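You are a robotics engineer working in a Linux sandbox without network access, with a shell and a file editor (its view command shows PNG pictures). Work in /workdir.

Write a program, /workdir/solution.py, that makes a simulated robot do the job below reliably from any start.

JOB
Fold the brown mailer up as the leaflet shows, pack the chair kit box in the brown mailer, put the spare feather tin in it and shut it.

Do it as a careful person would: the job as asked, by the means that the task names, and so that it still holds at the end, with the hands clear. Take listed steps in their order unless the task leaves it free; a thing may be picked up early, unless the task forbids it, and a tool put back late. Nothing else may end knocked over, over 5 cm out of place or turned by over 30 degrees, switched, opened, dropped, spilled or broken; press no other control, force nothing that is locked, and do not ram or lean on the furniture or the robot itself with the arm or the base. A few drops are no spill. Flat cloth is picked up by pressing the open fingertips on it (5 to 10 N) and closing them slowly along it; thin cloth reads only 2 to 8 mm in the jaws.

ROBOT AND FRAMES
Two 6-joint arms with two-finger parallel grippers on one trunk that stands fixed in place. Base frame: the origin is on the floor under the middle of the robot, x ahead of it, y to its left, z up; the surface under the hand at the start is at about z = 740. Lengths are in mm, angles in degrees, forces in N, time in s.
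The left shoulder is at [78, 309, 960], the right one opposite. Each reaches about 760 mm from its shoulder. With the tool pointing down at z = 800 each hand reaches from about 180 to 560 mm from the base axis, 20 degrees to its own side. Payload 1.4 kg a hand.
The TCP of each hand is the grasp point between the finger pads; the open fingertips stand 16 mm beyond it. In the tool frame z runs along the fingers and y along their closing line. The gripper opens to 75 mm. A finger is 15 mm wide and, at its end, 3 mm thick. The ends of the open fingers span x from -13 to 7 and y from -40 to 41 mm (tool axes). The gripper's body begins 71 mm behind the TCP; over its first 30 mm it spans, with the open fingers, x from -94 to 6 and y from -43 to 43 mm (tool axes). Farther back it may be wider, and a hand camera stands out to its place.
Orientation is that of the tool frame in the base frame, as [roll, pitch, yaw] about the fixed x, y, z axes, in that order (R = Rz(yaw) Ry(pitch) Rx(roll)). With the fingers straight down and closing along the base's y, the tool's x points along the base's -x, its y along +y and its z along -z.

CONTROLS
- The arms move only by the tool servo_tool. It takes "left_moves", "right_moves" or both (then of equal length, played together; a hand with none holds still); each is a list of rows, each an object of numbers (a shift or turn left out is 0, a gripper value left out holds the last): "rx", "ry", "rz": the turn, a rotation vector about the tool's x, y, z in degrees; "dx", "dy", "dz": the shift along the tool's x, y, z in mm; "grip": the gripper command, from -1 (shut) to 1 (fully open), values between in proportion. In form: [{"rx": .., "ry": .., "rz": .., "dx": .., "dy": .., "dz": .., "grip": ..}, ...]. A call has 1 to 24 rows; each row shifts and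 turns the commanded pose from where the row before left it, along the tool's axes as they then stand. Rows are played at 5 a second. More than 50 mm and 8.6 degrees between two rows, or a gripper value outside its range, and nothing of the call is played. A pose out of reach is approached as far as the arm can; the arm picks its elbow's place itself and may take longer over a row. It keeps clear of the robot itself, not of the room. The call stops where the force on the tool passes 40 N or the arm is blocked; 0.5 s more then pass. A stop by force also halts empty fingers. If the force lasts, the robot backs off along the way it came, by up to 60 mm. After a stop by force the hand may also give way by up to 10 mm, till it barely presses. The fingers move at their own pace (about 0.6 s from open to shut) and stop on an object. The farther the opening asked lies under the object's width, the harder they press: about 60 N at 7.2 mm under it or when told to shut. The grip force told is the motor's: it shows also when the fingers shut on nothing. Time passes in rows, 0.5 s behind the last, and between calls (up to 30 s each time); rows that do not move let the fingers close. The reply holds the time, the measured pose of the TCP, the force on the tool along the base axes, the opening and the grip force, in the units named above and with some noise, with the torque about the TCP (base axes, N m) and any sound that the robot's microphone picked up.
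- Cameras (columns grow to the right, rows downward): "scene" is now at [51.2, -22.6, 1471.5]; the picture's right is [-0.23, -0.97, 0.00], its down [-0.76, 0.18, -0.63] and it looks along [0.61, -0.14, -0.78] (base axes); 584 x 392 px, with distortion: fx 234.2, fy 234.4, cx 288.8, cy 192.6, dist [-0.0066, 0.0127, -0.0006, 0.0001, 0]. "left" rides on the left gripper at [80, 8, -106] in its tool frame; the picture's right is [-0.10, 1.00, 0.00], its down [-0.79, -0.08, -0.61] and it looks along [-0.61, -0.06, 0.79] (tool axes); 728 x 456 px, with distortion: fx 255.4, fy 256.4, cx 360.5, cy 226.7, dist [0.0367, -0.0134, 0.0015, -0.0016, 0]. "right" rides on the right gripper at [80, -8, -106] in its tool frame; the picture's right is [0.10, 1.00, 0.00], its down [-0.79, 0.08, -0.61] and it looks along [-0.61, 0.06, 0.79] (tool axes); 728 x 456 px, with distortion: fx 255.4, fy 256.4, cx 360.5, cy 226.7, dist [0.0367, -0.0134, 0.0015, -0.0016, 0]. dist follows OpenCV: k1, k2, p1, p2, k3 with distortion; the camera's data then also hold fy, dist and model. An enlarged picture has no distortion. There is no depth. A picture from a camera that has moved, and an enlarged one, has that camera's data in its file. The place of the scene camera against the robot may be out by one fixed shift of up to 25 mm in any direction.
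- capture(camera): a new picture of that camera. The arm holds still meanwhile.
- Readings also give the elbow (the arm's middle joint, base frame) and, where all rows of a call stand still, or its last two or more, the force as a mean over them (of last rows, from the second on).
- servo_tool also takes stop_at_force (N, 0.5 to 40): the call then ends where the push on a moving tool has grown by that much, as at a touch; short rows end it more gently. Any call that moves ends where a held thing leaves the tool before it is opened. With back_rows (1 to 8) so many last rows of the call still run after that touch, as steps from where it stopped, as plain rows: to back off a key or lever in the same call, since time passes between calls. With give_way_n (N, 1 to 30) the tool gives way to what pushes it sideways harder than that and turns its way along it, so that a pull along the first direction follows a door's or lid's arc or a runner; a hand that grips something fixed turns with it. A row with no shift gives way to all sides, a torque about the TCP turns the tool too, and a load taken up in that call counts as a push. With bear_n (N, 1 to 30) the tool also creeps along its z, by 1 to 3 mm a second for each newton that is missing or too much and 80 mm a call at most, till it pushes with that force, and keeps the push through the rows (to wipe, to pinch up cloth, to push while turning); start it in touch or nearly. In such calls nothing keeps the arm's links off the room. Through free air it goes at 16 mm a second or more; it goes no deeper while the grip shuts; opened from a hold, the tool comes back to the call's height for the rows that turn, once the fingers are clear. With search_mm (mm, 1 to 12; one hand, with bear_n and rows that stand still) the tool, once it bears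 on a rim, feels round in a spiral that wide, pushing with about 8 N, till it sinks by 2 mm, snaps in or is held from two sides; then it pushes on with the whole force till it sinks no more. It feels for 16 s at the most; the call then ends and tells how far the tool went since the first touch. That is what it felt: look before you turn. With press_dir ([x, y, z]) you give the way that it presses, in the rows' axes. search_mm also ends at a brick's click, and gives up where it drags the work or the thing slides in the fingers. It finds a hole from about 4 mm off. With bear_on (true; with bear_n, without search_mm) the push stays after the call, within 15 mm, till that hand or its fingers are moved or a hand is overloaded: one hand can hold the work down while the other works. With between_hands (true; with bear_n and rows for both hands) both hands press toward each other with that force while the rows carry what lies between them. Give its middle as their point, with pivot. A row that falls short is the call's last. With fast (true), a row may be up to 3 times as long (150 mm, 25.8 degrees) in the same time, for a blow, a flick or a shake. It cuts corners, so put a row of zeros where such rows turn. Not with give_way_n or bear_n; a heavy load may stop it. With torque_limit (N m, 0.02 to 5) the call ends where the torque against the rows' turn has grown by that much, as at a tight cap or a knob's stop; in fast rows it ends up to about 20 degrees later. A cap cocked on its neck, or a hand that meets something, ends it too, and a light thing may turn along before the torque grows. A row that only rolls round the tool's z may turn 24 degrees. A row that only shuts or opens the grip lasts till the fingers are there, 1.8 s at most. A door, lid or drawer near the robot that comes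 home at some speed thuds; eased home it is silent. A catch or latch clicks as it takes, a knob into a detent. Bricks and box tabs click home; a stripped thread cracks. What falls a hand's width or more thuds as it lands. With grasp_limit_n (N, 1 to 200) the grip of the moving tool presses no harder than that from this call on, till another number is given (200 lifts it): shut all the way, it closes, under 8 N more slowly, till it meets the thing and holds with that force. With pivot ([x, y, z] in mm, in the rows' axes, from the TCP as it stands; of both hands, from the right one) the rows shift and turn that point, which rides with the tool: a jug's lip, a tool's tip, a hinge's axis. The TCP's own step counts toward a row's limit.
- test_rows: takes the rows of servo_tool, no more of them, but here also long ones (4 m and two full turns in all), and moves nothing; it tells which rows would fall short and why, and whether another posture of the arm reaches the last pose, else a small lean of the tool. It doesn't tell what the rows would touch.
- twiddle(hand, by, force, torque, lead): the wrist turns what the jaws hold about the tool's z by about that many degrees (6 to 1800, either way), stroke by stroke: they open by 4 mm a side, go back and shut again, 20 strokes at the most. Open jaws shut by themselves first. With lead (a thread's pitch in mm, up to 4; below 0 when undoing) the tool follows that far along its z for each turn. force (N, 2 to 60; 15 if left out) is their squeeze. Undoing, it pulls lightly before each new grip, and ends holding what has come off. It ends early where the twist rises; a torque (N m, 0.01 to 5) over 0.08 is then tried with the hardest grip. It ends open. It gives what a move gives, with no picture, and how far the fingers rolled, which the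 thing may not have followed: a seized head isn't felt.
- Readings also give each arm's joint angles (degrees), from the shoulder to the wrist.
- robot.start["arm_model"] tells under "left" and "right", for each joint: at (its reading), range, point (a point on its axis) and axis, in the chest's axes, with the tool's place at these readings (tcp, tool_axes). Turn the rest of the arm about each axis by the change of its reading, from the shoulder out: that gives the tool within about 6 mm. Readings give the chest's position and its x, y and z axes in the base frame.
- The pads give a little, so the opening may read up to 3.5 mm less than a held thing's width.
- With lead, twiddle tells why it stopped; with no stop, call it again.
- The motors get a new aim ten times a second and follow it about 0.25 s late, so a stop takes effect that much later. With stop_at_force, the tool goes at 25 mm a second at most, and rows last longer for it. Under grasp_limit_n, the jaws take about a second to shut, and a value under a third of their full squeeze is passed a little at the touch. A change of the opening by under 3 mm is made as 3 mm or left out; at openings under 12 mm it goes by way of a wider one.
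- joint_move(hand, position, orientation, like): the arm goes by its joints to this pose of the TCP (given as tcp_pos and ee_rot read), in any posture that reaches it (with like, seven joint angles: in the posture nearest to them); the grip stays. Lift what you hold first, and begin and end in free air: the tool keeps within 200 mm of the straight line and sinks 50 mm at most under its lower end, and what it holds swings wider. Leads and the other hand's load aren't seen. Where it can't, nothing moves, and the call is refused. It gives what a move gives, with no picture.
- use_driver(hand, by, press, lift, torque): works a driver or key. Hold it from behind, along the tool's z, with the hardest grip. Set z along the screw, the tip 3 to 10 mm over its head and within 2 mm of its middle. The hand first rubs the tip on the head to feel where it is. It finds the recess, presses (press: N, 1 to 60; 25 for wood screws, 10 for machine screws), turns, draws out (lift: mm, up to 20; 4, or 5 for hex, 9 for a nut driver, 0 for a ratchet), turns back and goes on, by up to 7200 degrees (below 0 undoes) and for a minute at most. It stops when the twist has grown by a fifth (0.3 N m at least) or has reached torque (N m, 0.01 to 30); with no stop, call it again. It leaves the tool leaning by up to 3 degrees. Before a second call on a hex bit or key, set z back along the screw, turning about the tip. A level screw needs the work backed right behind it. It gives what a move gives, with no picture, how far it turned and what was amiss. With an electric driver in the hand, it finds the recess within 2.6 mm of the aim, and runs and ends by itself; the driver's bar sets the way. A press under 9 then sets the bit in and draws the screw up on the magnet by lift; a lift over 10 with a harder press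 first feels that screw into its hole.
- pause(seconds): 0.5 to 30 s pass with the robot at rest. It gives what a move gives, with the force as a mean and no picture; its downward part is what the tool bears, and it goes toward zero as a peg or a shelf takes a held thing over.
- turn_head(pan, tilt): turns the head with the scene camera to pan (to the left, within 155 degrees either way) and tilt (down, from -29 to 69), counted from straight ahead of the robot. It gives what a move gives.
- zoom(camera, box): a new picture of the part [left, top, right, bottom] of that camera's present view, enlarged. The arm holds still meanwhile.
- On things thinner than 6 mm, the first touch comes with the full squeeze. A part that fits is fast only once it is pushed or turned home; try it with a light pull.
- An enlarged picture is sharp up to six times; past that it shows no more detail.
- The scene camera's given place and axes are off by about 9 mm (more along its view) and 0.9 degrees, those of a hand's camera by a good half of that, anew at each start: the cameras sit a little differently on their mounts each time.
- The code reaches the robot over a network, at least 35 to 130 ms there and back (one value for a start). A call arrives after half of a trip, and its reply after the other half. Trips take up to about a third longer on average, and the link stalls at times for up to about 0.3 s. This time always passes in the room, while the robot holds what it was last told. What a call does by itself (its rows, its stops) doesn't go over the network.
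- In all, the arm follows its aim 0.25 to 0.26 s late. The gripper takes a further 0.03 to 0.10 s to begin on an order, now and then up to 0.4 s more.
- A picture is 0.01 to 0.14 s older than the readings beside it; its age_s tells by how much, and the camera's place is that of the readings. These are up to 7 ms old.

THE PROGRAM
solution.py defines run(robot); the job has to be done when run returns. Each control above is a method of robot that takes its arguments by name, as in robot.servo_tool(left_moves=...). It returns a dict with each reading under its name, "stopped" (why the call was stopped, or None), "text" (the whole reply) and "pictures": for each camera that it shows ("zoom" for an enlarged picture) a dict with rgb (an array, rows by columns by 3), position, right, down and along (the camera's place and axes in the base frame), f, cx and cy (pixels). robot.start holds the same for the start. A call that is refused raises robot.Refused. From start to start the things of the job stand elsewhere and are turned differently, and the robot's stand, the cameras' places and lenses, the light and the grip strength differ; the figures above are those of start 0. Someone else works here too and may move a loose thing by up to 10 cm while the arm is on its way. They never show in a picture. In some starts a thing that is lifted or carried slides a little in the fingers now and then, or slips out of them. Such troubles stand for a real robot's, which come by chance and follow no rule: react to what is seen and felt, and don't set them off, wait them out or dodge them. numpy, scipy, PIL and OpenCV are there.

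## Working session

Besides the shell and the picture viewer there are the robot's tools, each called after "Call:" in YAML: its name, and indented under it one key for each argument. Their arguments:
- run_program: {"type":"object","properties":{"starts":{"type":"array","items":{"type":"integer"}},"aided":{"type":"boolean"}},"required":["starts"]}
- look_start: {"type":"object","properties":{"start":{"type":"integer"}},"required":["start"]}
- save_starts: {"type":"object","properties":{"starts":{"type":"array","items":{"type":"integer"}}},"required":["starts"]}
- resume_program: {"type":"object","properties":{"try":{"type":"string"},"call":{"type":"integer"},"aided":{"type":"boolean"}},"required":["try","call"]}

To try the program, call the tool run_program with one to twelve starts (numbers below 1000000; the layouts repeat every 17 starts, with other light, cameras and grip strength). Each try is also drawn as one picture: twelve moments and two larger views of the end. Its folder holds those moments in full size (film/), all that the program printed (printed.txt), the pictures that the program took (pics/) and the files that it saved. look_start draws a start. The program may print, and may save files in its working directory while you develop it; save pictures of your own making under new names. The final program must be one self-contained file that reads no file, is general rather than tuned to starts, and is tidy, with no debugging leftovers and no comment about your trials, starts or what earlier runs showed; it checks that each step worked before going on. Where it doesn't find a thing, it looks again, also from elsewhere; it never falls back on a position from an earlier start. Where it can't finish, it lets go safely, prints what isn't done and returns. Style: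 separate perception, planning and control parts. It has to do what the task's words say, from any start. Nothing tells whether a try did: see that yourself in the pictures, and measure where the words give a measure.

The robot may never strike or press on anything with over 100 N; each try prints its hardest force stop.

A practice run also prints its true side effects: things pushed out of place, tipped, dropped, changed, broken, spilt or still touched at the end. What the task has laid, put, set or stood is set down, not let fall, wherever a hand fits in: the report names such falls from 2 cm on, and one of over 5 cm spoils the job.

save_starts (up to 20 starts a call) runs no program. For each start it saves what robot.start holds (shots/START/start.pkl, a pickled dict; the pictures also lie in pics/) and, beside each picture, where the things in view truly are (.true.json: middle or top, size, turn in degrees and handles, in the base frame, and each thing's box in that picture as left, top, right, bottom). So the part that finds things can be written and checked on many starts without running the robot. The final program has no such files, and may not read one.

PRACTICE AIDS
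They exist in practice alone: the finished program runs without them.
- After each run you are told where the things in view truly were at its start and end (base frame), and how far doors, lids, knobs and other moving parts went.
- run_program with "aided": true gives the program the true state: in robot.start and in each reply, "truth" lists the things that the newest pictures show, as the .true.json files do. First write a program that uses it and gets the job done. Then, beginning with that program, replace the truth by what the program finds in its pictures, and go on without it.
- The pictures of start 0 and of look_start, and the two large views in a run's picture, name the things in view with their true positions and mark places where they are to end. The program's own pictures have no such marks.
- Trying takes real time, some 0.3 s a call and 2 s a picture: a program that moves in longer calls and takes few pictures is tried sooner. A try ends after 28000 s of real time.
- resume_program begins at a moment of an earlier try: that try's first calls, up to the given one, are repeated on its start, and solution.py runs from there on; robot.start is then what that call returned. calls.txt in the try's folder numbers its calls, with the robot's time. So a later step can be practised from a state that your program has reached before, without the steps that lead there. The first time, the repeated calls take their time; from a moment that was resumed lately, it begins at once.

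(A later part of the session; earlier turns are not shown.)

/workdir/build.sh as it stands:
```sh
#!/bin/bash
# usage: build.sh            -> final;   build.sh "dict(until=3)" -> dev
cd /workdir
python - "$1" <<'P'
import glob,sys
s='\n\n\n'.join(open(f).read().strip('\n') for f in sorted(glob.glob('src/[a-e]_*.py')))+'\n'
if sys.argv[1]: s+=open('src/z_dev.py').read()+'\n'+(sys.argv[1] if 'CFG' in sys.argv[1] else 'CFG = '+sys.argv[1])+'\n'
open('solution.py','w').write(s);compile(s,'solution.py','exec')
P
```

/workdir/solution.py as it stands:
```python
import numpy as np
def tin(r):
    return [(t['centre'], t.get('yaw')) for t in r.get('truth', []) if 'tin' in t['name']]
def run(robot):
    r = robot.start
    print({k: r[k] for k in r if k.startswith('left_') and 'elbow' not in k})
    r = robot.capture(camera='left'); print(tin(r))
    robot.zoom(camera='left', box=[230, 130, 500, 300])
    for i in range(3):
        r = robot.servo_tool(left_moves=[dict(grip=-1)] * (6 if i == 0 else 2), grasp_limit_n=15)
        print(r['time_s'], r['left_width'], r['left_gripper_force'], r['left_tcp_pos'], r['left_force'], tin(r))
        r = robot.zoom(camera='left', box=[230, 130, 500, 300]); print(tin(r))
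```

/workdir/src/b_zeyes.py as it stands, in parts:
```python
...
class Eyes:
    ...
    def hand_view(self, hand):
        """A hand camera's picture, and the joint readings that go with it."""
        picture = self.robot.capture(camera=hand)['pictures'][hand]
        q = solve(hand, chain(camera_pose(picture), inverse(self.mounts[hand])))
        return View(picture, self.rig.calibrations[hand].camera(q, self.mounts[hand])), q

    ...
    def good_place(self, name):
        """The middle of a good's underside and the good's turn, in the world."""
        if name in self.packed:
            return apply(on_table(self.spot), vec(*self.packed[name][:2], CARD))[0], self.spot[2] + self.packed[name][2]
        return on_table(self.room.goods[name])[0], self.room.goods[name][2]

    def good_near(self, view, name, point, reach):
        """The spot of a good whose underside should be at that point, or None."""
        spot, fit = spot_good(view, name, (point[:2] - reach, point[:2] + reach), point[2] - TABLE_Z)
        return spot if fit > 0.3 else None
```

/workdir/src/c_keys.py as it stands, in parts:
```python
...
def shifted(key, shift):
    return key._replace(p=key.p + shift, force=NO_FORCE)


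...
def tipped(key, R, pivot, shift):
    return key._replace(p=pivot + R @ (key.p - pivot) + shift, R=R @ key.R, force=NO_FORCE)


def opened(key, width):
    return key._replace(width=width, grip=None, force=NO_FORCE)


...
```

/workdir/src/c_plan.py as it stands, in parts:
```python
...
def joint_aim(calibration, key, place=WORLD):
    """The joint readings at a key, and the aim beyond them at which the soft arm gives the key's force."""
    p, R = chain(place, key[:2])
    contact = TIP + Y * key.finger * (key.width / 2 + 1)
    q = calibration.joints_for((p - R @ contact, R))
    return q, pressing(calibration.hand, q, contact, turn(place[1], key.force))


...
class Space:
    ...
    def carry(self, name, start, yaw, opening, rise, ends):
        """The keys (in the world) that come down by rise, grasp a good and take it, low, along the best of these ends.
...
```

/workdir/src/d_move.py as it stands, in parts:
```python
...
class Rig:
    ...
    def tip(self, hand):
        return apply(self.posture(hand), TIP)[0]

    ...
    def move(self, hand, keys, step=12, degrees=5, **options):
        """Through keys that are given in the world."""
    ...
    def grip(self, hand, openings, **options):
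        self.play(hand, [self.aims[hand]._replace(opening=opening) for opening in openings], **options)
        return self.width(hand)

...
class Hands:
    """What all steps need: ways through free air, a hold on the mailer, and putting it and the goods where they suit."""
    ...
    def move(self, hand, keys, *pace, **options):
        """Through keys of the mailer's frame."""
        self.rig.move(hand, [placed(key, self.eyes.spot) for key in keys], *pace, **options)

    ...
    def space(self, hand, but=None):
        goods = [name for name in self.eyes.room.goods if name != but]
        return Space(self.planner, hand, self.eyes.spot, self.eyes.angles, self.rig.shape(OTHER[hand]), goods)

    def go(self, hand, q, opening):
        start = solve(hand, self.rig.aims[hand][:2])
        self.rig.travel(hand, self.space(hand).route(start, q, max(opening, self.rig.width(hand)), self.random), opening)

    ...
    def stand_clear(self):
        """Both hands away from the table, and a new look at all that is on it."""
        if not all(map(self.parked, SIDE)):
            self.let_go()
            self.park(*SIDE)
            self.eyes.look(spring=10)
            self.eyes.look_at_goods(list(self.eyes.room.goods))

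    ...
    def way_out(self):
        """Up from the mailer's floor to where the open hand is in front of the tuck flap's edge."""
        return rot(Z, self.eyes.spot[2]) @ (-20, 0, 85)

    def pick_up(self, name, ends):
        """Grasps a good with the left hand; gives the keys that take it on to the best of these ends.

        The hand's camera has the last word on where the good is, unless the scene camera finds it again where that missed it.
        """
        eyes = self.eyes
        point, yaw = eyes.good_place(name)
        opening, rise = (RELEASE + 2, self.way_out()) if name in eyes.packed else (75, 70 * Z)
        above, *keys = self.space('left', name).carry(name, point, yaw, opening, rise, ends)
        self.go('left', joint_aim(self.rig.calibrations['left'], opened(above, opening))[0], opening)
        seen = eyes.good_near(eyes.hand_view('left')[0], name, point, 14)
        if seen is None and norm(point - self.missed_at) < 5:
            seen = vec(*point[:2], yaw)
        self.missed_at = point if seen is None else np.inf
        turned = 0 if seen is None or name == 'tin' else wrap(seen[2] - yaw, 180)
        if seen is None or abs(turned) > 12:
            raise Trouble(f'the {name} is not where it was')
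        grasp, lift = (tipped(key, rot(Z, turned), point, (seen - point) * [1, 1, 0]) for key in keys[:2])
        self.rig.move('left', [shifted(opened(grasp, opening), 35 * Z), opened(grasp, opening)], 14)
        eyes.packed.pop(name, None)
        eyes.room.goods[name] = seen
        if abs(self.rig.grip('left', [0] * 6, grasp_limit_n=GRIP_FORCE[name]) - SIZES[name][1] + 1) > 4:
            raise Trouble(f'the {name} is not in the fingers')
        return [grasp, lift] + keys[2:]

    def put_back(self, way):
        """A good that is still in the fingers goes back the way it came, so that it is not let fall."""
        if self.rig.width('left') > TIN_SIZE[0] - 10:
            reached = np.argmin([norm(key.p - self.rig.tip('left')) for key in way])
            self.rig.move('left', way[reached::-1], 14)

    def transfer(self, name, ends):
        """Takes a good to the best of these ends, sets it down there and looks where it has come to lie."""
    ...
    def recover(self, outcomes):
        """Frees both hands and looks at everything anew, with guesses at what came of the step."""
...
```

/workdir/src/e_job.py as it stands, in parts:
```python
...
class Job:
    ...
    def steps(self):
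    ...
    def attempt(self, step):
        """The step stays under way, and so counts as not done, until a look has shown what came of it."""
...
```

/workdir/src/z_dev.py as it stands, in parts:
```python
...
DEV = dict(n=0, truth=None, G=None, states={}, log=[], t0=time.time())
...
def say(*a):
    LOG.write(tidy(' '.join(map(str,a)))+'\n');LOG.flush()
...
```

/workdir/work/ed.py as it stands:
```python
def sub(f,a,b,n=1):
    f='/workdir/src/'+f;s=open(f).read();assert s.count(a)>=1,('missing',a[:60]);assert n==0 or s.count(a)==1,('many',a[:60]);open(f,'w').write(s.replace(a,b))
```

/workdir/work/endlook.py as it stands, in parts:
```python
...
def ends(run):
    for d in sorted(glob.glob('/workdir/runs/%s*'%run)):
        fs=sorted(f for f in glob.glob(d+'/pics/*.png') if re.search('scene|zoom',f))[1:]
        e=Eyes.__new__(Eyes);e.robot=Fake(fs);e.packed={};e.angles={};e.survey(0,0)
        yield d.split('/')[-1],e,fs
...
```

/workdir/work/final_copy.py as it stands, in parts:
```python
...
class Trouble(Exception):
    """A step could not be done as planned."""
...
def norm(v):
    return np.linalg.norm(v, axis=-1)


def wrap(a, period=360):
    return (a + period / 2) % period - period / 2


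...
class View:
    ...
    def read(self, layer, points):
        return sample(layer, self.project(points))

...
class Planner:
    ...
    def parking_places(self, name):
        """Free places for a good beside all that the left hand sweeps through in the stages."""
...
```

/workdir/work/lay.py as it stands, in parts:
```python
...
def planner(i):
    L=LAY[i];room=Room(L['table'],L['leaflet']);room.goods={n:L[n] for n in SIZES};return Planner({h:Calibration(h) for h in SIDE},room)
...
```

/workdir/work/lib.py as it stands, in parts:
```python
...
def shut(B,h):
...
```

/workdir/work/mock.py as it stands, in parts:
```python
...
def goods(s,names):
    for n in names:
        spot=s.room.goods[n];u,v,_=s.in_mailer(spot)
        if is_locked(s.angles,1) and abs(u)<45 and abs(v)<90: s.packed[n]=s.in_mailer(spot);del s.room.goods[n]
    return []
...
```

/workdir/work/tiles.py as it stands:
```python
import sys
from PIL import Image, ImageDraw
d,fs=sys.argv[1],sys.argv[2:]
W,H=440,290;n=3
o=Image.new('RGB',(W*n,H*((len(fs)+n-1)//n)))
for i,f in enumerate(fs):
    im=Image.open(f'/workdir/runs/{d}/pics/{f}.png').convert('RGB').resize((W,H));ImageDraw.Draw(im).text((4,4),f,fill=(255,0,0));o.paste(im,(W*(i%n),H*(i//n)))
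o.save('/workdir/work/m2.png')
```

```bash
cd /workdir/work; cat ed.py; python - <<'P'
exec(open('ed.py').read())
s=open('../src/d_move.py').read()
a=s.index("    def pick_up(self, name, ends):");b=s.index("    def put_back(self, way):")
new='''    def sight_good(self, name, spot, height, reach):
        """The spot at which the hand's camera finds a good that should be within reach of this one.

        That camera has the last word, unless the scene camera has found the good again where it was missed before.
        """
        seen = self.eyes.good_near(self.eyes.hand_view('left')[0], name, vec(*spot[:2], height), reach)
        turned = 0 if seen is None or name == 'tin' else wrap(seen[2] - spot[2], 180)
        if seen is not None and abs(turned) <= 12:
            return vec(*seen[:2], spot[2] + turned)
        if not self.insisting:
            raise Trouble(f'the {name} is not where it was')
        return spot

    def pick_up(self, name, ends):
        """Grasps a good with the left hand; gives the keys that take it on to the best of these ends."""
        eyes = self.eyes
        point, yaw = eyes.good_place(name)
        opening, rise = (RELEASE + 2, self.way_out()) if name in eyes.packed else (75, 70 * Z)
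        above, *keys = self.space('left', name).carry(name, point, yaw, opening, rise, ends)
        self.go('left', joint_aim(self.rig.calibrations['left'], opened(above, opening))[0], opening)
        self.insisting, self.missed_at = norm(point - self.missed_at) < 5, point
        seen = self.sight_good(name, vec(*point[:2], yaw), point[2], 14)
        grasp, lift = (tipped(key, rot(Z, seen[2] - yaw), point, (seen - point) * [1, 1, 0]) for key in keys[:2])
        self.rig.move('left', [shifted(opened(grasp, opening), 35 * Z), opened(grasp, opening)], 14)
        eyes.packed.pop(name, None)
        eyes.room.goods[name] = seen
        self.sight_good(name, seen, point[2], 6)
        self.missed_at = np.inf
        if self.rig.tip('left')[2] > grasp.p[2] + 8:
            raise Trouble(f'the fingers did not get down beside the {name}')
        if abs(self.rig.grip('left', [0] * 6, grasp_limit_n=GRIP_FORCE[name]) - SIZES[name][1] + 1) > 4:
            raise Trouble(f'the {name} is not in the fingers')
        return [grasp, lift] + keys[2:]

'''
open('../src/d_move.py','w').write(s[:a]+new+s[b:])
P
cd ..; sed -n 133,160p src/d_move.py; grep -n "def parking_places" -A22 src/c_plan.py
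```

```text
def sub(f,a,b,n=1):
    f='/workdir/src/'+f;s=open(f).read();assert s.count(a)>=1,('missing',a[:60]);assert n==0 or s.count(a)==1,('many',a[:60]);open(f,'w').write(s.replace(a,b))

class Hands:
    """What all steps need: ways through free air, a hold on the mailer, and putting it and the goods where they suit."""

    def __init__(self, rig, eyes):
        self.rig, self.eyes = rig, eyes
        self.planner = Planner(rig.calibrations, eyes.room)
        self.random = np.random.default_rng(0)
        self.hold, self.missed_at = None, np.inf

    def move(self, hand, keys, *pace, **options):
        """Through keys of the mailer's frame."""
        self.rig.move(hand, [placed(key, self.eyes.spot) for key in keys], *pace, **options)

    def move_hold(self, keys, *pace):
        self.rig.move(self.hold.clamp.hand, [placed(key, self.hold.spot) for key in keys], *pace)

    def space(self, hand, but=None):
        goods = [name for name in self.eyes.room.goods if name != but]
        return Space(self.planner, hand, self.eyes.spot, self.eyes.angles, self.rig.shape(OTHER[hand]), goods)

    def go(self, hand, q, opening):
        start = solve(hand, self.rig.aims[hand][:2])
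        self.rig.travel(hand, self.space(hand).route(start, q, max(opening, self.rig.width(hand)), self.random), opening)

    def go_to(self, hand, key):
        self.go(hand, joint_aim(self.rig.calibrations[hand], placed(key, self.eyes.spot))[0], key.width)

116:    def parking_places(self, name):
117-        """Free places for a good beside all that the left hand sweeps through in the stages."""
118-        calibration, radius = self.calibrations['left'], RADII[name]
119-        q = np.array([joint_aim(calibration, key, on_table(self.best_spot(stage)))[0]
120-                      for stage in STAGES.values() if stage.hand == 'left' for key in stage.keys])
121-        swept, radii = arm_shape('left', calibration.posture(q), 0)
122-        points = mesh(np.arange(NEAR_BODY - 35 + radius, 500, 20), range(200, 400, 20), [TABLE_Z])
123-        beside = np.maximum(norm(swept[..., :2] - points[:, None, None, :2]) - radius, 0)
124-        gap = (np.hypot(beside, np.maximum(swept[..., 2] - TABLE_Z - SIZES[name][2], 0)) - radii).min((1, 2))
125-        others = self.room.gap(points + 10 * Z, [other for other in self.room.goods if other != name])
126-        points = points[(gap > 17) & (others > radius + 25) & (self.room.inside(points) > 40)]
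127-        if not len(points):
128-            raise Trouble(f'there is no free place for the {name}')
129-        return points[np.argsort(np.abs(points[:, 0] - NEAR_BODY - 45))[:16]]
130-
131-    def drag(self, shape, start, end):
132-        """The hand and the key that can best slide the flat blank between two spots."""
133-        spots = np.linspace(start, end, 7)
134-        return max(product(SIDE, DRAG_KEYS), key=lambda way: min(*self.key_margin(*way, shape, spots), AMPLE))
135-
136-    def front_wall_place(self, now, enough):
137-        """A stance for the front wall, and where the flat blank has to be dragged for it.
138-
```

```bash
cd /workdir/work; python - <<'P'
exec(open('ed.py').read())
sub('d_move.py','''    def sight_good(self, name, spot, height, reach):
        """The spot at which the hand's camera finds a good that should be within reach of this one.

        That camera has the last word, unless the scene camera has found the good again where it was missed before.
        """
''','''    def sight_good(self, name, spot, height, reach, sure):
        """The spot at which the hand's camera finds a good that should be within reach of this one, or is sure to be."""
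''')
sub('d_move.py','if not self.insisting:','if not sure:')
sub('d_move.py','''        """Grasps a good with the left hand; gives the keys that take it on to the best of these ends."""
''','''        """Grasps a good with the left hand; gives the keys that take it on to the best of these ends.

        The hand's camera looks from above and again before the fingers shut. It has the last word on where the good is,
        unless the scene camera finds the good again where the other missed it.
        """
''')
sub('d_move.py','self.insisting, self.missed_at = norm','sure, self.missed_at = norm')
sub('d_move.py','point[2], 14)\n        grasp','point[2], 14, sure)\n        grasp')
sub('d_move.py','point[2], 6)','point[2], 6, sure)')
P
cd ..; cat > work/t_goods.py <<'P'
def t_goods(job):
    h=job.hands;steps=job.steps()
    while not steps[0].done(False): job.attempt(steps[0])
    _sg=Hands.sight_good
    def sg(s,name,spot,height,reach,sure):
        try:
            r=_sg(s,name,spot,height,reach,sure);say('SIGHT',DEV['n'],name,reach,'off',r-spot,'tip %.1f'%(s.rig.tip('left')[2]-height),sure);return r
        except Trouble: say('SIGHT',DEV['n'],name,reach,'MISSED','tip %.1f'%(s.rig.tip('left')[2]-height));raise
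    Hands.sight_good=sg
    for i,name in enumerate(('kit','tin')*3):
        def act():
            h.stand_clear()
            P=h.planner.parking_places(name);now=job.eyes.room.goods[name]
            P=P[np.argsort(-norm(P[:,:2]-now[:2]))][:8]
            h.transfer(name,[([p+30*Z,p-2*Z],None) for p in P])
        try: act()
        except Trouble as e:
            say('TROUBLE',DEV['n'],e);print(name,e);h.recover([])
CFG=dict(test=t_goods)
P
./build.sh "$(cat work/t_goods.py)"
```

```text
(no output)
```

Call:
run_program:
  starts: [204,185,184,1,3,8]
  aided: true

```text
start 204: the program ran to its end; ended at 174 s after 107 calls; force stops 0; side effects: none; picture: runs/138_start204/film.png
truly, at the start (base frame, mm): brown mailer middle [408.0, -193.0, 741.0], turned -100.0 degrees; chair kit box middle [512.0, 184.0, 751.0], turned -18.0 degrees; brown mailer inside top [412.0, -193.0, 743.0], turned -100.0 degrees; spare feather tin middle [347.0, 88.0, 749.0], turned -21.0 degrees; brown mailer front wall middle [326.0, -178.0, 741.0], turned to 0.0 degrees (shut 90.0, open 0.0); brown mailer right front ear middle [306.0, -299.0, 741.0], turned to -0.0 degrees (shut 90.0, open 0.0); brown mailer right outer wall middle [384.0, -327.0, 741.0], turned to -0.0 degrees (shut 90.0, open 0.0); brown mailer right wall top middle [378.0, -362.0, 741.0], turned to -0.0 degrees (shut 90.0, open 0.0); brown mailer left front ear middle [349.0, -58.0, 741.0], turned to -0.0 degrees (shut 90.0, open 0.0); brown mailer back wall middle [491.0, -208.0, 741.0], turned to -0.0 degrees (shut 90.0, open 0.0); brown mailer right back ear middle [468.0, -328.0, 741.0], turned to 0.0 degrees (shut 90.0, open 0.0); brown mailer left outer wall middle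 [433.0, -59.0, 741.0], turned to -0.0 degrees (shut 90.0, open 0.0); brown mailer right inner wall middle [372.0, -396.0, 741.0], turned to -0.0 degrees (shut 90.0, open 0.0); brown mailer left wall top middle [439.0, -24.0, 741.0], turned to -0.0 degrees (shut 90.0, open 0.0); brown mailer left back ear middle [511.0, -87.0, 741.0], turned to 0.0 degrees (shut 90.0, open 0.0); brown mailer lid middle [572.0, -222.0, 741.0], turned to -0.0 degrees (shut 90.0, open 0.0)
truly, at the end (base frame, mm): brown mailer middle [408.0, -193.0, 741.0], turned -100.0 degrees; chair kit box middle [455.0, 378.0, 751.0], turned -18.0 degrees; brown mailer inside top [412.0, -193.0, 743.0], turned -100.0 degrees; spare feather tin middle [363.0, 277.0, 749.0], turned -18.0 degrees; brown mailer right inner wall middle [372.0, -396.0, 741.0], turned to -0.0 degrees (shut 90.0, open 0.0); brown mailer right wall top middle [378.0, -362.0, 741.0], turned to -0.0 degrees (shut 90.0, open 0.0); brown mailer right front ear middle [306.0, -299.0, 741.0], turned to -0.0 degrees (shut 90.0, open 0.0); brown mailer right outer wall middle [384.0, -327.0, 741.0], turned to -0.0 degrees (shut 90.0, open 0.0); brown mailer right back ear middle [468.0, -328.0, 741.0], turned to 0.0 degrees (shut 90.0, open 0.0); brown mailer front wall middle [326.0, -178.0, 741.0], turned to 0.0 degrees (shut 90.0, open 0.0)
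truly, parts that move: brown mailer front wall turns from 90 (shut) to 0 (open) degrees: 0 at the start, 0 to 0 on the way, 0 at the end; brown mailer right front ear turns from 90 (shut) to 0 (open) degrees: -0 at the start, -0 to -0 on the way, -0 at the end; brown mailer right outer wall turns from 90 (shut) to 0 (open) degrees: -0 at the start, -0 to -0 on the way, -0 at the end; brown mailer right wall top turns from 90 (shut) to 0 (open) degrees: -0 at the start, -0 to -0 on the way, -0 at the end; brown mailer left front ear turns from 90 (shut) to 0 (open) degrees: -0 at the start, -0 to -0 on the way, -0 at the end; brown mailer back wall turns from 90 (shut) to 0 (open) degrees: -0 at the start, -0 to -0 on the way, -0 at the end; brown mailer right back ear turns from 90 (shut) to 0 (open) degrees: 0 at the start, 0 to 0 on the way, 0 at the end; brown mailer left outer wall turns from 90 (shut) to 0 (open) degrees: -0 at the start, -0 to -0 on the way, -0 at the end
0

start 185: the program ran to its end; ended at 151 s after 95 calls; force stops 0; side effects: none; picture: runs/138_start185/film.png
truly, at the start (base frame, mm): brown mailer middle [264.0, -251.0, 741.0], turned -67.0 degrees; chair kit box middle [335.0, 213.0, 751.0], turned 108.0 degrees; brown mailer inside top [268.0, -250.0, 743.0], turned -67.0 degrees; spare feather tin middle [201.0, 95.0, 749.0], turned -12.0 degrees; brown mailer right back ear middle [389.0, -331.0, 741.0], turned to 0.0 degrees (shut 90.0, open 0.0); brown mailer right outer wall middle [318.0, -376.0, 741.0], turned to -0.0 degrees (shut 90.0, open 0.0); brown mailer back wall middle [341.0, -218.0, 741.0], turned to -0.0 degrees (shut 90.0, open 0.0); brown mailer right wall top middle [333.0,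 -409.0, 741.0], turned to -0.0 degrees (shut 90.0, open 0.0); brown mailer left inner wall middle [182.0, -61.0, 741.0], turned to -0.0 degrees (shut 90.0, open 0.0); brown mailer right lid wing middle [463.0, -291.0, 741.0], turned to 0.0 degrees (shut 90.0, open 0.0); brown mailer right front ear middle [237.0, -396.0, 741.0], turned to -0.0 degrees (shut 90.0, open 0.0); brown mailer right inner wall middle [346.0, -441.0, 741.0], turned to -0.0 degrees (shut 90.0, open 0.0); brown mailer left back ear middle [291.0, -106.0, 741.0], turned to 0.0 degrees (shut 90.0, open 0.0); brown mailer left lid wing middle [370.0, -79.0, 741.0], turned to 0.0 degrees (shut 90.0, open 0.0); brown mailer left wall top middle [196.0, -93.0, 741.0], turned to -0.0 degrees (shut 90.0, open 0.0); brown mailer lid middle [417.0, -185.0, 741.0], turned to -0.0 degrees (shut 90.0, open 0.0)
truly, at the end (base frame, mm): brown mailer middle [264.0, -251.0, 741.0], turned -67.0 degrees; chair kit box middle [326.0, 318.0, 751.0], turned 107.0 degrees; brown mailer inside top [268.0, -250.0, 743.0], turned -67.0 degrees; spare feather tin middle [201.0, 95.0, 749.0], turned -12.0 degrees; brown mailer right front ear middle [237.0, -396.0, 741.0], turned to -0.0 degrees (shut 90.0, open 0.0); brown mailer right inner wall middle [346.0, -441.0, 741.0], turned to -0.0 degrees (shut 90.0, open 0.0); brown mailer right wall top middle [333.0, -409.0, 741.0], turned to -0.0 degrees (shut 90.0, open 0.0); brown mailer right outer wall middle [318.0, -376.0, 741.0], turned to -0.0 degrees (shut 90.0, open 0.0); brown mailer front wall middle [187.0, -284.0, 741.0], turned to 0.0 degrees (shut 90.0, open 0.0); brown mailer right back ear middle [389.0, -331.0, 741.0], turned to 0.0 degrees (shut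 90.0, open 0.0); brown mailer back wall middle [341.0, -218.0, 741.0], turned to -0.0 degrees (shut 90.0, open 0.0); brown mailer right lid wing middle [463.0, -291.0, 741.0], turned to 0.0 degrees (shut 90.0, open 0.0)
truly, parts that move: brown mailer right back ear turns from 90 (shut) to 0 (open) degrees: 0 at the start, 0 to 0 on the way, 0 at the end; brown mailer right outer wall turns from 90 (shut) to 0 (open) degrees: -0 at the start, -0 to -0 on the way, -0 at the end; brown mailer back wall turns from 90 (shut) to 0 (open) degrees: -0 at the start, -0 to -0 on the way, -0 at the end; brown mailer right wall top turns from 90 (shut) to 0 (open) degrees: -0 at the start, -0 to -0 on the way, -0 at the end; brown mailer left inner wall turns from 90 (shut) to 0 (open) degrees: -0 at the start, -0 to -0 on the way, -0 at the end; brown mailer right lid wing turns from 90 (shut) to 0 (open) degrees: 0 at the start, 0 to 0 on the way, 0 at the end; brown mailer right front ear turns from 90 (shut) to 0 (open) degrees: -0 at the start, -0 to -0 on the way, -0 at the end; brown mailer right inner wall turns from 90 (shut) to 0 (open) degrees: -0 at the start, -0 to -0 on the way, -0 at the end
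0 tin the tin is not where it was
tin the tin is not where it was
tin the tin is not where it was

start 184: the program ran to its end; ended at 149 s after 99 calls; force stops 0; side effects: none; picture: runs/138_start184/film.png
truly, at the start (base frame, mm): brown mailer middle [326.0, -97.0, 741.0], turned -95.0 degrees; chair kit box middle [296.0, 391.0, 751.0], turned -1.0 degrees; brown mailer inside top [330.0, -97.0, 743.0], turned -95.0 degrees; spare feather tin middle [230.0, 296.0, 749.0], turned -84.0 degrees; mailer leaflet middle [561.0, 343.0, 873.0], turned -90.0 degrees; brown mailer right inner wall middle [309.0, -303.0, 741.0], turned to -0.0 degrees (shut 90.0, open 0.0); brown mailer right wall top middle [312.0, -268.0, 741.0], turned to -0.0 degrees (shut 90.0, open 0.0); brown mailer right outer wall middle [315.0, -232.0, 741.0], turned to -0.0 degrees (shut 90.0, open 0.0); brown mailer right front ear middle [234.0, -212.0, 741.0], turned to -0.0 degrees (shut 90.0, open 0.0); brown mailer right back ear middle [398.0, -225.0, 741.0], turned to 0.0 degrees (shut 90.0, open 0.0); brown mailer left inner wall middle [342.0, 110.0, 741.0], turned to -0.0 degrees (shut 90.0, open 0.0); brown mailer left wall top middle [339.0, 75.0, 741.0], turned to -0.0 degrees (shut 90.0, open 0.0); brown mailer right lid wing middle [482.0, -225.0, 741.0], turned to 0.0 degrees (shut 90.0, open 0.0); brown mailer left outer wall middle [336.0, 39.0, 741.0], turned to -0.0 degrees (shut 90.0, open 0.0); brown mailer left back ear middle [418.0, 19.0, 741.0], turned to 0.0 degrees (shut 90.0, open 0.0); brown mailer left front ear middle [253.0, 32.0, 741.0], turned to -0.0 degrees (shut 90.0, open 0.0)
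truly, at the end (base frame, mm): brown mailer middle [326.0, -97.0, 741.0], turned -95.0 degrees; chair kit box middle [300.0, 379.0, 751.0], turned -1.0 degrees; brown mailer inside top [330.0, -97.0, 743.0], turned -95.0 degrees; spare feather tin middle [306.0, 298.0, 749.0], turned -84.0 degrees; brown mailer right inner wall middle [309.0, -303.0, 741.0], turned to -0.0 degrees (shut 90.0, open 0.0); brown mailer right wall top middle [312.0, -268.0, 741.0], turned to -0.0 degrees (shut 90.0, open 0.0); brown mailer right outer wall middle [315.0, -232.0, 741.0], turned to -0.0 degrees (shut 90.0, open 0.0); brown mailer right front ear middle [234.0, -212.0, 741.0], turned to -0.0 degrees (shut 90.0, open 0.0); mailer leaflet middle [561.0, 343.0, 873.0], turned -90.0 degrees; brown mailer right back ear middle [398.0, -225.0, 741.0], turned to 0.0 degrees (shut 90.0, open 0.0)
truly, parts that move: brown mailer right inner wall turns from 90 (shut) to 0 (open) degrees: -0 at the start, -0 to -0 on the way, -0 at the end; brown mailer right wall top turns from 90 (shut) to 0 (open) degrees: -0 at the start, -0 to -0 on the way, -0 at the end; brown mailer right outer wall turns from 90 (shut) to 0 (open) degrees: -0 at the start, -0 to -0 on the way, -0 at the end; brown mailer right front ear turns from 90 (shut) to 0 (open) degrees: -0 at the start, -0 to -0 on the way, -0 at the end; brown mailer right back ear turns from 90 (shut) to 0 (open) degrees: 0 at the start, 0 to 0 on the way, 0 at the end; brown mailer left inner wall turns from 90 (shut) to 0 (open) degrees: -0 at the start, -0 to -0 on the way, -0 at the end; brown mailer left wall top turns from 90 (shut) to 0 (open) degrees: -0 at the start, -0 to -0 on the way, -0 at the end; brown mailer right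 lid wing turns from 90 (shut) to 0 (open) degrees: 0 at the start, 0 to 0 on the way, 0 at the end
0 kit there is no free place for the kit

start 1: the program ran to its end; ended at 181 s after 107 calls; force stops 0; side effects: none; picture: runs/138_start1/film.png
truly, at the start (base frame, mm): brown mailer middle [457.0, -191.0, 741.0], turned -156.0 degrees; chair kit box middle [481.0, 237.0, 751.0], turned 123.0 degrees; brown mailer inside top [458.0, -195.0, 743.0], turned -156.0 degrees; spare feather tin middle [430.0, 114.0, 749.0], turned -138.0 degrees; brown mailer right front ear middle [311.0, -166.0, 741.0], turned to -0.0 degrees (shut 90.0, open 0.0); brown mailer front wall middle [422.0, -114.0, 741.0], turned to 0.0 degrees (shut 90.0, open 0.0); brown mailer right outer wall middle [333.0, -247.0, 741.0], turned to -0.0 degrees (shut 90.0, open 0.0); brown mailer right wall top middle [300.0, -261.0, 741.0], turned to -0.0 degrees (shut 90.0, open 0.0); brown mailer right inner wall middle [268.0, -276.0, 741.0], turned to -0.0 degrees (shut 90.0, open 0.0); brown mailer right back ear middle [379.0, -316.0, 741.0], turned to 0.0 degrees (shut 90.0, open 0.0); brown mailer back wall middle [491.0, -268.0, 741.0], turned to -0.0 degrees (shut 90.0, open 0.0); brown mailer left front ear middle [535.0, -65.0, 741.0], turned to -0.0 degrees (shut 90.0, open 0.0); brown mailer left outer wall middle [581.0, -135.0, 741.0], turned to -0.0 degrees (shut 90.0, open 0.0); brown mailer right lid wing middle [419.0, -390.0, 741.0], turned to 0.0 degrees (shut 90.0, open 0.0); brown mailer lid middle [525.0, -343.0, 741.0], turned to -0.0 degrees (shut 90.0, open 0.0); brown mailer left wall top middle [613.0, -120.0, 741.0], turned to -0.0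 degrees (shut 90.0, open 0.0)
truly, at the end (base frame, mm): brown mailer middle [457.0, -191.0, 741.0], turned -156.0 degrees; chair kit box middle [305.0, 338.0, 751.0], turned 124.0 degrees; brown mailer inside top [458.0, -195.0, 743.0], turned -156.0 degrees; spare feather tin middle [390.0, 338.0, 749.0], turned -138.0 degrees; brown mailer right lid wing middle [419.0, -390.0, 741.0], turned to 0.0 degrees (shut 90.0, open 0.0); brown mailer right inner wall middle [268.0, -276.0, 741.0], turned to -0.0 degrees (shut 90.0, open 0.0); brown mailer right back ear middle [379.0, -316.0, 741.0], turned to 0.0 degrees (shut 90.0, open 0.0); brown mailer right wall top middle [300.0, -261.0, 741.0], turned to -0.0 degrees (shut 90.0, open 0.0); brown mailer right outer wall middle [333.0, -247.0, 741.0], turned to -0.0 degrees (shut 90.0, open 0.0); brown mailer lid middle [525.0, -343.0, 741.0], turned to -0.0 degrees (shut 90.0, open 0.0); brown mailer tuck flap middle [557.0, -415.0, 741.0], turned to -0.0 degrees (shut 90.0, open 0.0)
truly, parts that move: brown mailer right front ear turns from 90 (shut) to 0 (open) degrees: -0 at the start, -0 to -0 on the way, -0 at the end; brown mailer front wall turns from 90 (shut) to 0 (open) degrees: 0 at the start, 0 to 0 on the way, 0 at the end; brown mailer right outer wall turns from 90 (shut) to 0 (open) degrees: -0 at the start, -0 to -0 on the way, -0 at the end; brown mailer right wall top turns from 90 (shut) to 0 (open) degrees: -0 at the start, -0 to -0 on the way, -0 at the end; brown mailer right inner wall turns from 90 (shut) to 0 (open) degrees: -0 at the start, -0 to -0 on the way, -0 at the end; brown mailer right back ear turns from 90 (shut) to 0 (open) degrees: 0 at the start, 0 to 0 on the way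, 0 at the end; brown mailer back wall turns from 90 (shut) to 0 (open) degrees: -0 at the start, -0 to -0 on the way, -0 at the end; brown mailer left front ear turns from 90 (shut) to 0 (open) degrees: -0 at the start, -0 to -0 on the way, -0 at the end
0

start 3: the program ran to its end; ended at 160 s after 98 calls; force stops 0; side effects: none; picture: runs/138_start3/film.png
truly, at the start (base frame, mm): brown mailer middle [274.0, -166.0, 741.0], turned -85.0 degrees; chair kit box middle [263.0, 306.0, 751.0], turned 100.0 degrees; brown mailer inside top [278.0, -165.0, 743.0], turned -85.0 degrees; spare feather tin middle [278.0, 143.0, 749.0], turned -159.0 degrees; brown mailer back wall middle [358.0, -158.0, 741.0], turned to -0.0 degrees (shut 90.0, open 0.0); brown mailer left back ear middle [345.0, -36.0, 741.0], turned to 0.0 degrees (shut 90.0, open 0.0); brown mailer left outer wall middle [262.0, -30.0, 741.0], turned to -0.0 degrees (shut 90.0, open 0.0); brown mailer front wall middle [190.0, -173.0, 741.0], turned to 0.0 degrees (shut 90.0, open 0.0); brown mailer lid middle [440.0, -151.0, 741.0], turned to -0.0 degrees (shut 90.0, open 0.0); brown mailer left wall top middle [259.0, 6.0, 741.0], turned to -0.0 degrees (shut 90.0, open 0.0); brown mailer left front ear middle [181.0, -51.0, 741.0], turned to -0.0 degrees (shut 90.0, open 0.0); brown mailer right back ear middle [367.0, -280.0, 741.0], turned to 0.0 degrees (shut 90.0, open 0.0); brown mailer left lid wing middle [429.0, -36.0, 741.0], turned to 0.0 degrees (shut 90.0, open 0.0); brown mailer right outer wall middle [286.0, -301.0, 741.0], turned to -0.0 degrees (shut 90.0, open 0.0); brown mailer left inner wall middle [255.0, 40.0, 741.0], turned to -0.0 degrees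 (shut 90.0, open 0.0); brown mailer right front ear middle [203.0, -295.0, 741.0], turned to -0.0 degrees (shut 90.0, open 0.0)
truly, at the end (base frame, mm): brown mailer middle [274.0, -166.0, 741.0], turned -85.0 degrees; chair kit box middle [370.0, 359.0, 751.0], turned 99.0 degrees; brown mailer inside top [278.0, -165.0, 743.0], turned -85.0 degrees; spare feather tin middle [298.0, 281.0, 749.0], turned -160.0 degrees; brown mailer right inner wall middle [292.0, -372.0, 741.0], turned to -0.0 degrees (shut 90.0, open 0.0); brown mailer right wall top middle [289.0, -337.0, 741.0], turned to -0.0 degrees (shut 90.0, open 0.0); brown mailer right front ear middle [203.0, -295.0, 741.0], turned to -0.0 degrees (shut 90.0, open 0.0); brown mailer right outer wall middle [286.0, -301.0, 741.0], turned to -0.0 degrees (shut 90.0, open 0.0); brown mailer right back ear middle [367.0, -280.0, 741.0], turned to 0.0 degrees (shut 90.0, open 0.0); brown mailer right lid wing middle [450.0, -266.0, 741.0], turned to 0.0 degrees (shut 90.0, open 0.0); brown mailer front wall middle [190.0, -173.0, 741.0], turned to 0.0 degrees (shut 90.0, open 0.0)
truly, parts that move: brown mailer back wall turns from 90 (shut) to 0 (open) degrees: -0 at the start, -0 to -0 on the way, -0 at the end; brown mailer left back ear turns from 90 (shut) to 0 (open) degrees: 0 at the start, 0 to 0 on the way, 0 at the end; brown mailer left outer wall turns from 90 (shut) to 0 (open) degrees: -0 at the start, -0 to -0 on the way, -0 at the end; brown mailer front wall turns from 90 (shut) to 0 (open) degrees: 0 at the start, 0 to 0 on the way, 0 at the end; brown mailer lid turns from 90 (shut) to 0 (open) degrees: -0 at the start, -0 to -0 on the way, -0 at the end; brown mailer left wall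 top turns from 90 (shut) to 0 (open) degrees: -0 at the start, -0 to -0 on the way, -0 at the end; brown mailer left front ear turns from 90 (shut) to 0 (open) degrees: -0 at the start, -0 to -0 on the way, -0 at the end; brown mailer right back ear turns from 90 (shut) to 0 (open) degrees: 0 at the start, 0 to 0 on the way, 0 at the end
0 kit there is no free place for the kit

start 8: the program ran to its end; ended at 169 s after 106 calls; force stops 0; side effects: none; picture: runs/138_start8/film.png
truly, at the start (base frame, mm): brown mailer middle [416.0, -217.0, 741.0], turned -58.0 degrees; chair kit box middle [488.0, 302.0, 751.0], turned 97.0 degrees; brown mailer inside top [419.0, -215.0, 743.0], turned -58.0 degrees; spare feather tin middle [362.0, 133.0, 749.0], turned -175.0 degrees; brown mailer left front ear middle [281.0, -157.0, 741.0], turned to -0.0 degrees (shut 90.0, open 0.0); brown mailer front wall middle [345.0, -261.0, 741.0], turned to 0.0 degrees (shut 90.0, open 0.0); brown mailer left outer wall middle [343.0, -102.0, 741.0], turned to -0.0 degrees (shut 90.0, open 0.0); brown mailer left wall top middle [324.0, -71.0, 741.0], turned to -0.0 degrees (shut 90.0, open 0.0); brown mailer left back ear middle [420.0, -69.0, 741.0], turned to 0.0 degrees (shut 90.0, open 0.0); brown mailer back wall middle [487.0, -172.0, 741.0], turned to -0.0 degrees (shut 90.0, open 0.0); brown mailer left inner wall middle [305.0, -42.0, 741.0], turned to -0.0 degrees (shut 90.0, open 0.0); brown mailer right front ear middle [412.0, -364.0, 741.0], turned to -0.0 degrees (shut 90.0, open 0.0); brown mailer right outer wall middle [489.0, -332.0, 741.0], turned to -0.0 degrees (shut 90.0, open 0.0); brown mailer left lid wing middle [495.0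, -30.0, 741.0], turned to 0.0 degrees (shut 90.0, open 0.0); brown mailer lid middle [557.0, -128.0, 741.0], turned to -0.0 degrees (shut 90.0, open 0.0); brown mailer right back ear middle [551.0, -276.0, 741.0], turned to 0.0 degrees (shut 90.0, open 0.0)
truly, at the end (base frame, mm): brown mailer middle [416.0, -217.0, 741.0], turned -58.0 degrees; chair kit box middle [345.0, 373.0, 751.0], turned 97.0 degrees; brown mailer inside top [419.0, -215.0, 743.0], turned -58.0 degrees; spare feather tin middle [389.0, 273.0, 749.0], turned -173.0 degrees; brown mailer right front ear middle [412.0, -364.0, 741.0], turned to -0.0 degrees (shut 90.0, open 0.0); brown mailer front wall middle [345.0, -261.0, 741.0], turned to 0.0 degrees (shut 90.0, open 0.0); brown mailer right outer wall middle [489.0, -332.0, 741.0], turned to -0.0 degrees (shut 90.0, open 0.0); brown mailer right wall top middle [508.0, -362.0, 741.0], turned to -0.0 degrees (shut 90.0, open 0.0); brown mailer right inner wall middle [527.0, -391.0, 741.0], turned to -0.0 degrees (shut 90.0, open 0.0); brown mailer left front ear middle [281.0, -157.0, 741.0], turned to -0.0 degrees (shut 90.0, open 0.0)
truly, parts that move: brown mailer left front ear turns from 90 (shut) to 0 (open) degrees: -0 at the start, -0 to -0 on the way, -0 at the end; brown mailer front wall turns from 90 (shut) to 0 (open) degrees: 0 at the start, 0 to 0 on the way, 0 at the end; brown mailer left outer wall turns from 90 (shut) to 0 (open) degrees: -0 at the start, -0 to -0 on the way, -0 at the end; brown mailer left wall top turns from 90 (shut) to 0 (open) degrees: -0 at the start, -0 to -0 on the way, -0 at the end; brown mailer left back ear turns from 90 (shut) to 0 (open) degrees: 0 at the start, 0 to 0 on the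 way, 0 at the end; brown mailer back wall turns from 90 (shut) to 0 (open) degrees: -0 at the start, -0 to -0 on the way, -0 at the end; brown mailer left inner wall turns from 90 (shut) to 0 (open) degrees: -0 at the start, -0 to -0 on the way, -0 at the end; brown mailer right front ear turns from 90 (shut) to 0 (open) degrees: -0 at the start, -0 to -0 on the way, -0 at the end
0
```

```bash
cd /workdir; for d in runs/138_*; do echo $d; grep -A1 "good" $d/dev.txt | grep -B1 SIGHT | grep -v '^--' | paste - - | awk '{$1="";print}' | sed 's/SIGHT [0-9]* [a-z]*//' | cut -c1-130 | awk 'NR%2==0 || /MISS/' ; done; grep -v " \. " runs/138_start185/dev.txt | grep -i "tin" | head -14
```

```text
runs/138_start1
 39 kit [471 243 -58] 0.87 e[1.7 3.3 -1.8]  6 off [-0.5 3 -2 ] tip 8.8 False
 51 tin [421 118 0] 0.90 e[0.9 2 -0 ]  6 off [0.5 2 0 ] tip 9.2 False
 63 kit [311 343 -56] 0.84 e[1.1 3.5 -0.8]  6 off [0 2 0] tip 8.3 False
 75 tin [400 341 0] 0.78 e[1.1 1.8 -0 ]  6 off [0 -0.5 0 ] tip 7.4 False
 87 kit [292 342 -56] 0.80 e[1.1 3.3 -0.8]  6 off [-1 1.5 0 ] tip 7.1 False
 99 tin [399 303 0] 0.83 e[2 2.3 -0 ]  6 off [0 0.5 0 ] tip 7.8 False
runs/138_start184
 40 kit [290 392 -1] 0.91 e[6.6 0.2 -0.8]  6 off [0.5 1 0 ] tip 6.9 False
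 52 tin [222 297 0] 0.89 e[3.8 1.1 0 ]  6 off [-0.5 0.5 0 ] tip 6.2 False
 67 tin [320 299 0] 0.92 e[5.3 -0.7 0 ]  6 off [1.5 0.5 0 ] tip 7.1 False
 79 kit [333 380 -1] 0.94 e[6.9 -0.9 -0.8]  6 off [-0.5 0 0 ] tip 7.2 False
 91 tin [361 281 0] 0.91 e[6 0.2 0 ]  6 off [0.5 0.5 0 ] tip 8.6 False
runs/138_start185
 42 kit [324 213 -71] 0.95 e[4.9 -0.6 -0.4]  6 off [0 0 0] tip 7.9 False
 52 tin [192 95 0] 0.08 e[4.4 2.2 0 ]  14 MISSED tip 75.9
 59 kit [311 319 -71] 0.95 e[5 0.7 -0.4]  14 off [-0.5 -0.5 0 ] tip 76.4 False
 71 tin [203 83 0] 0.05 e[15.4 -9.3 0 ]  14 MISSED tip 76.8
 80 kit [312 280 -72] 0.92 e[6.1 -0.8 -1.4]  6 off [0.5 0 0 ] tip 7.0 False
 90 tin [187 94 0] 0.07 e[-0.6 1.2 0 ]  14 MISSED tip 77.2
runs/138_start204
 39 kit [509 188 -19] 0.93 e[-0.8 0.4 -0.8]  6 off [0.5 0 0 ] tip 7.5 False
 51 tin [343 91 0] 0.86 e[-2 -0.7 0 ]  6 off [0.5 -1 0 ] tip 7.0 False
 63 kit [392 360 -18] 0.92 e[-2 0.5 0.2]  6 off [-0.5 2 0 ] tip 6.1 False
 75 tin [502 218 0] 0.90 e[-1 0.9 0 ]  6 off [1 0.5 0 ] tip 7.4 False
 87 kit [412 379 -18] 0.94 e[-2.1 -0.5 0.2]  6 off [0 0 0] tip 5.0 False
 99 tin [400 280 0] 0.86 e[-2.2 0.5 0 ]  6 off [0.5 0 0 ] tip 4.5 False
runs/138_start3
 39 kit [265 305 -80] 0.91 e[2.7 -0.2 -0.3]  6 off [0.5 0.5 0 ] tip 7.9 False
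 51 tin [280 143 0] 0.86 e[1.7 0.7 -0 ]  6 off [0.5 0.5 0 ] tip 8.3 False
 63 kit [353 321 -81] 0.91 e[2.3 0.3 -0.3]  6 off [0 0 -1] tip 7.5 False
 75 tin [281 281 0] 0.87 e[3 1.2 -0 ]  6 off [2 2.5 0 ] tip 7.2 False
 90 tin [301 340 0] 0.90 e[3.4 0.1 -0 ]  6 off [1 0.5 0 ] tip 7.7 False
runs/138_start8
 38 kit [479 309 -82] 0.96 e[4.8 -1.1 -0.2]  6 off [0 -1 0] tip 8.7 False
 50 tin [354 139 0] 0.88 e[2.8 1 -0 ]  6 off [0.5 1 0 ] tip 6.8 False
 62 kit [313 324 -83] 0.96 e[4 5.3 -1.2]  6 off [0 2 0] tip 5.4 False
 74 tin [441 320 0] 0.88 e[5.9 1.7 -0 ]  6 off [0.5 0 0 ] tip 7.1 False
 86 kit [334 343 -83] 0.94 e[4.4 4.9 -1.2]  6 off [0.5 1.5 0 ] tip 6.0 False
 98 tin [440 281 0] 0.89 e[5.6 1.7 -0 ]  6 off [1 1 0] tip 7.3 False
 good 8 tin [210 96 0] 0.85 e[8.5 1.5 0 ]
survey [276.7 -246.6 24.4] leaflet [430 196 3] table [120 -645] {'kit': array([341 , 219.5, -71 ]), 'tin': array([209.5, 96.5, 0 ])}
 good 50 tin [192 91 0] 0.85 e[4.4 -1.3 0 ]
 good 52 tin [192 95 0] 0.08 e[4.4 2.2 0 ]
SIGHT 52 tin 14 MISSED tip 75.9
TROUBLE 52 the tin is not where it was
 good 57 tin [192 91 0] 0.85 e[4.4 -1.3 0 ]
 good 69 tin [192 91 0] 0.84 e[4.4 -1.3 0 ]
 good 71 tin [203 83 0] 0.05 e[15.4 -9.3 0 ]
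SIGHT 71 tin 14 MISSED tip 76.8
TROUBLE 71 the tin is not where it was
 good 76 tin [192 93 0] 0.84 e[4.4 0.2 0 ]
 good 88 tin [192 91 0] 0.84 e[4.4 -1.3 0 ]
 good 90 tin [187 94 0] 0.07 e[-0.6 1.2 0 ]
```

```bash
cd /workdir; ls runs/138_start185/pics | grep left.png | tr '\n' ' '; python work/tiles.py 138_start185 $(ls runs/138_start185/pics | grep left.png | sed 's/.png//' | tail -9 | head -6); grep -n "class View" -A62 src/b_see.py
```

```text
000_left.png 013_left.png 016_left.png 020_left.png 022_left.png 024_left.png 027_left.png 029_left.png 031_left.png 034_left.png 036_left.png 038_left.png 042_left.png 048_left.png 050_left.png 064_left.png 073_left.png 075_left.png 088_left.png 097_left.png 099_left.png 111_left.png 11:class View:
12-    """A picture together with the pose of its camera in the world."""
13-
14-    def __init__(self, picture, pose):
15-        self.picture, self.pose = picture, pose
16-        self.rgb = np.asarray(picture['rgb'], np.float32)[..., :3] + 4
17-        self.pale = np.log(cv2.GaussianBlur(self.rgb[..., 2], (0, 0), 0.7))
18-
19-    def project(self, points, pose=None):
20-        """Pixels of world points; those that the lens cannot show land far outside the picture."""
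21-        p, R = pose or self.pose
22-        lens, local = self.picture, (points - p) @ R
23-        depth = np.maximum(local[..., 2], 1e-3)
24-        x, y = local[..., 0] / depth, local[..., 1] / depth
25-        k1, k2, p1, p2, k3 = lens.get('dist', [0] * 5)
26-        r2 = np.minimum(x * x + y * y, 3.3)
27-        scale = 1 + k1 * r2 + k2 * r2 ** 2 + k3 * r2 ** 3
28-        column = lens['cx'] + lens['f'] * (x * scale + 2 * p1 * x * y + p2 * (r2 + 2 * x * x))
29-        row = lens['cy'] + lens.get('fy', lens['f']) * (y * scale + 2 * p2 * x * y + p1 * (r2 + 2 * y * y))
30-        return np.clip(np.stack([column, row], -1), -5000, 5000)
31-
32-    def read(self, layer, points):
33-        return sample(layer, self.project(points))
34-
35-    def balance(self, table_points):
36-        """Takes the table's colour for neutral grey and derives the layers that the searches use."""
37-        colours = self.read(self.rgb, table_points).reshape(-1, 3)
38-        colours = colours[np.isfinite(colours[:, 0]) & (colours.mean(1) > 45)]
39-        if len(colours) < 20:
40-            raise Trouble('the picture shows too little of the table')
41-        warmth = np.log(colours[:, 0] / colours[:, 2])
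42-        colours = colours[warmth < np.percentile(warmth, 15) + 0.12]
43-        rgb = self.rgb / np.median(colours[colours.mean(1) >= np.percentile(colours.mean(1), 40)], 0)
44-        soft = np.log(cv2.GaussianBlur(rgb, (0, 0), 0.7))
45-        self.light, self.redness = rgb.mean(2), rgb[..., 0] - rgb[..., 2]
46-        self.brown = (soft[..., 0] - soft[..., 2]) / 0.6
47-        return self
48-
49-
50-def sample(layer, pixels):
51-    """Bilinear lookup that gives NaN outside the picture."""
52-    flat = np.asarray(pixels, np.float32).reshape(-1, 2)
53-    padded = np.vstack([flat, np.zeros((-len(flat) % 256, 2), np.float32)]).reshape(-1, 256, 2)
54-    values = cv2.remap(layer, padded, None, cv2.INTER_LINEAR, borderValue=(np.nan,) * 4)
55-    return values.reshape((-1,) + layer.shape[2:])[:len(flat)].reshape(pixels.shape[:-1] + layer.shape[2:])
56-
57-
58-def grid(xs, ys, z):
59-    return np.stack(np.broadcast_arrays(np.asarray(xs, float)[:, None], np.asarray(ys, float)[None], z), -1)
60-
61-
62-TABLE_MIDDLE = grid(np.arange(290, 620, 12), np.arange(-500, 400, 12), TABLE_Z)
63-
64-
65-def best_match(plan, xs, ys, pattern, yaws):
66-    """The spot (x, y, yaw) at which a pattern of (u, v) fits a plan view best, and its share of a full fit."""
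67-    cell, best = xs[1] - xs[0], (None, -np.inf)
68-    weights, reach = pattern
69-    n = int(reach / cell)
70-    offsets = grid(np.arange(-n, n + 1) * cell, np.arange(-n, n + 1) * cell, 0)
71-    plan = np.pad(np.nan_to_num(plan).astype(np.float32), n)
72-    for yaw in yaws:
73-        template = weights(offsets @ rot(Z, yaw)).astype(np.float32)
```

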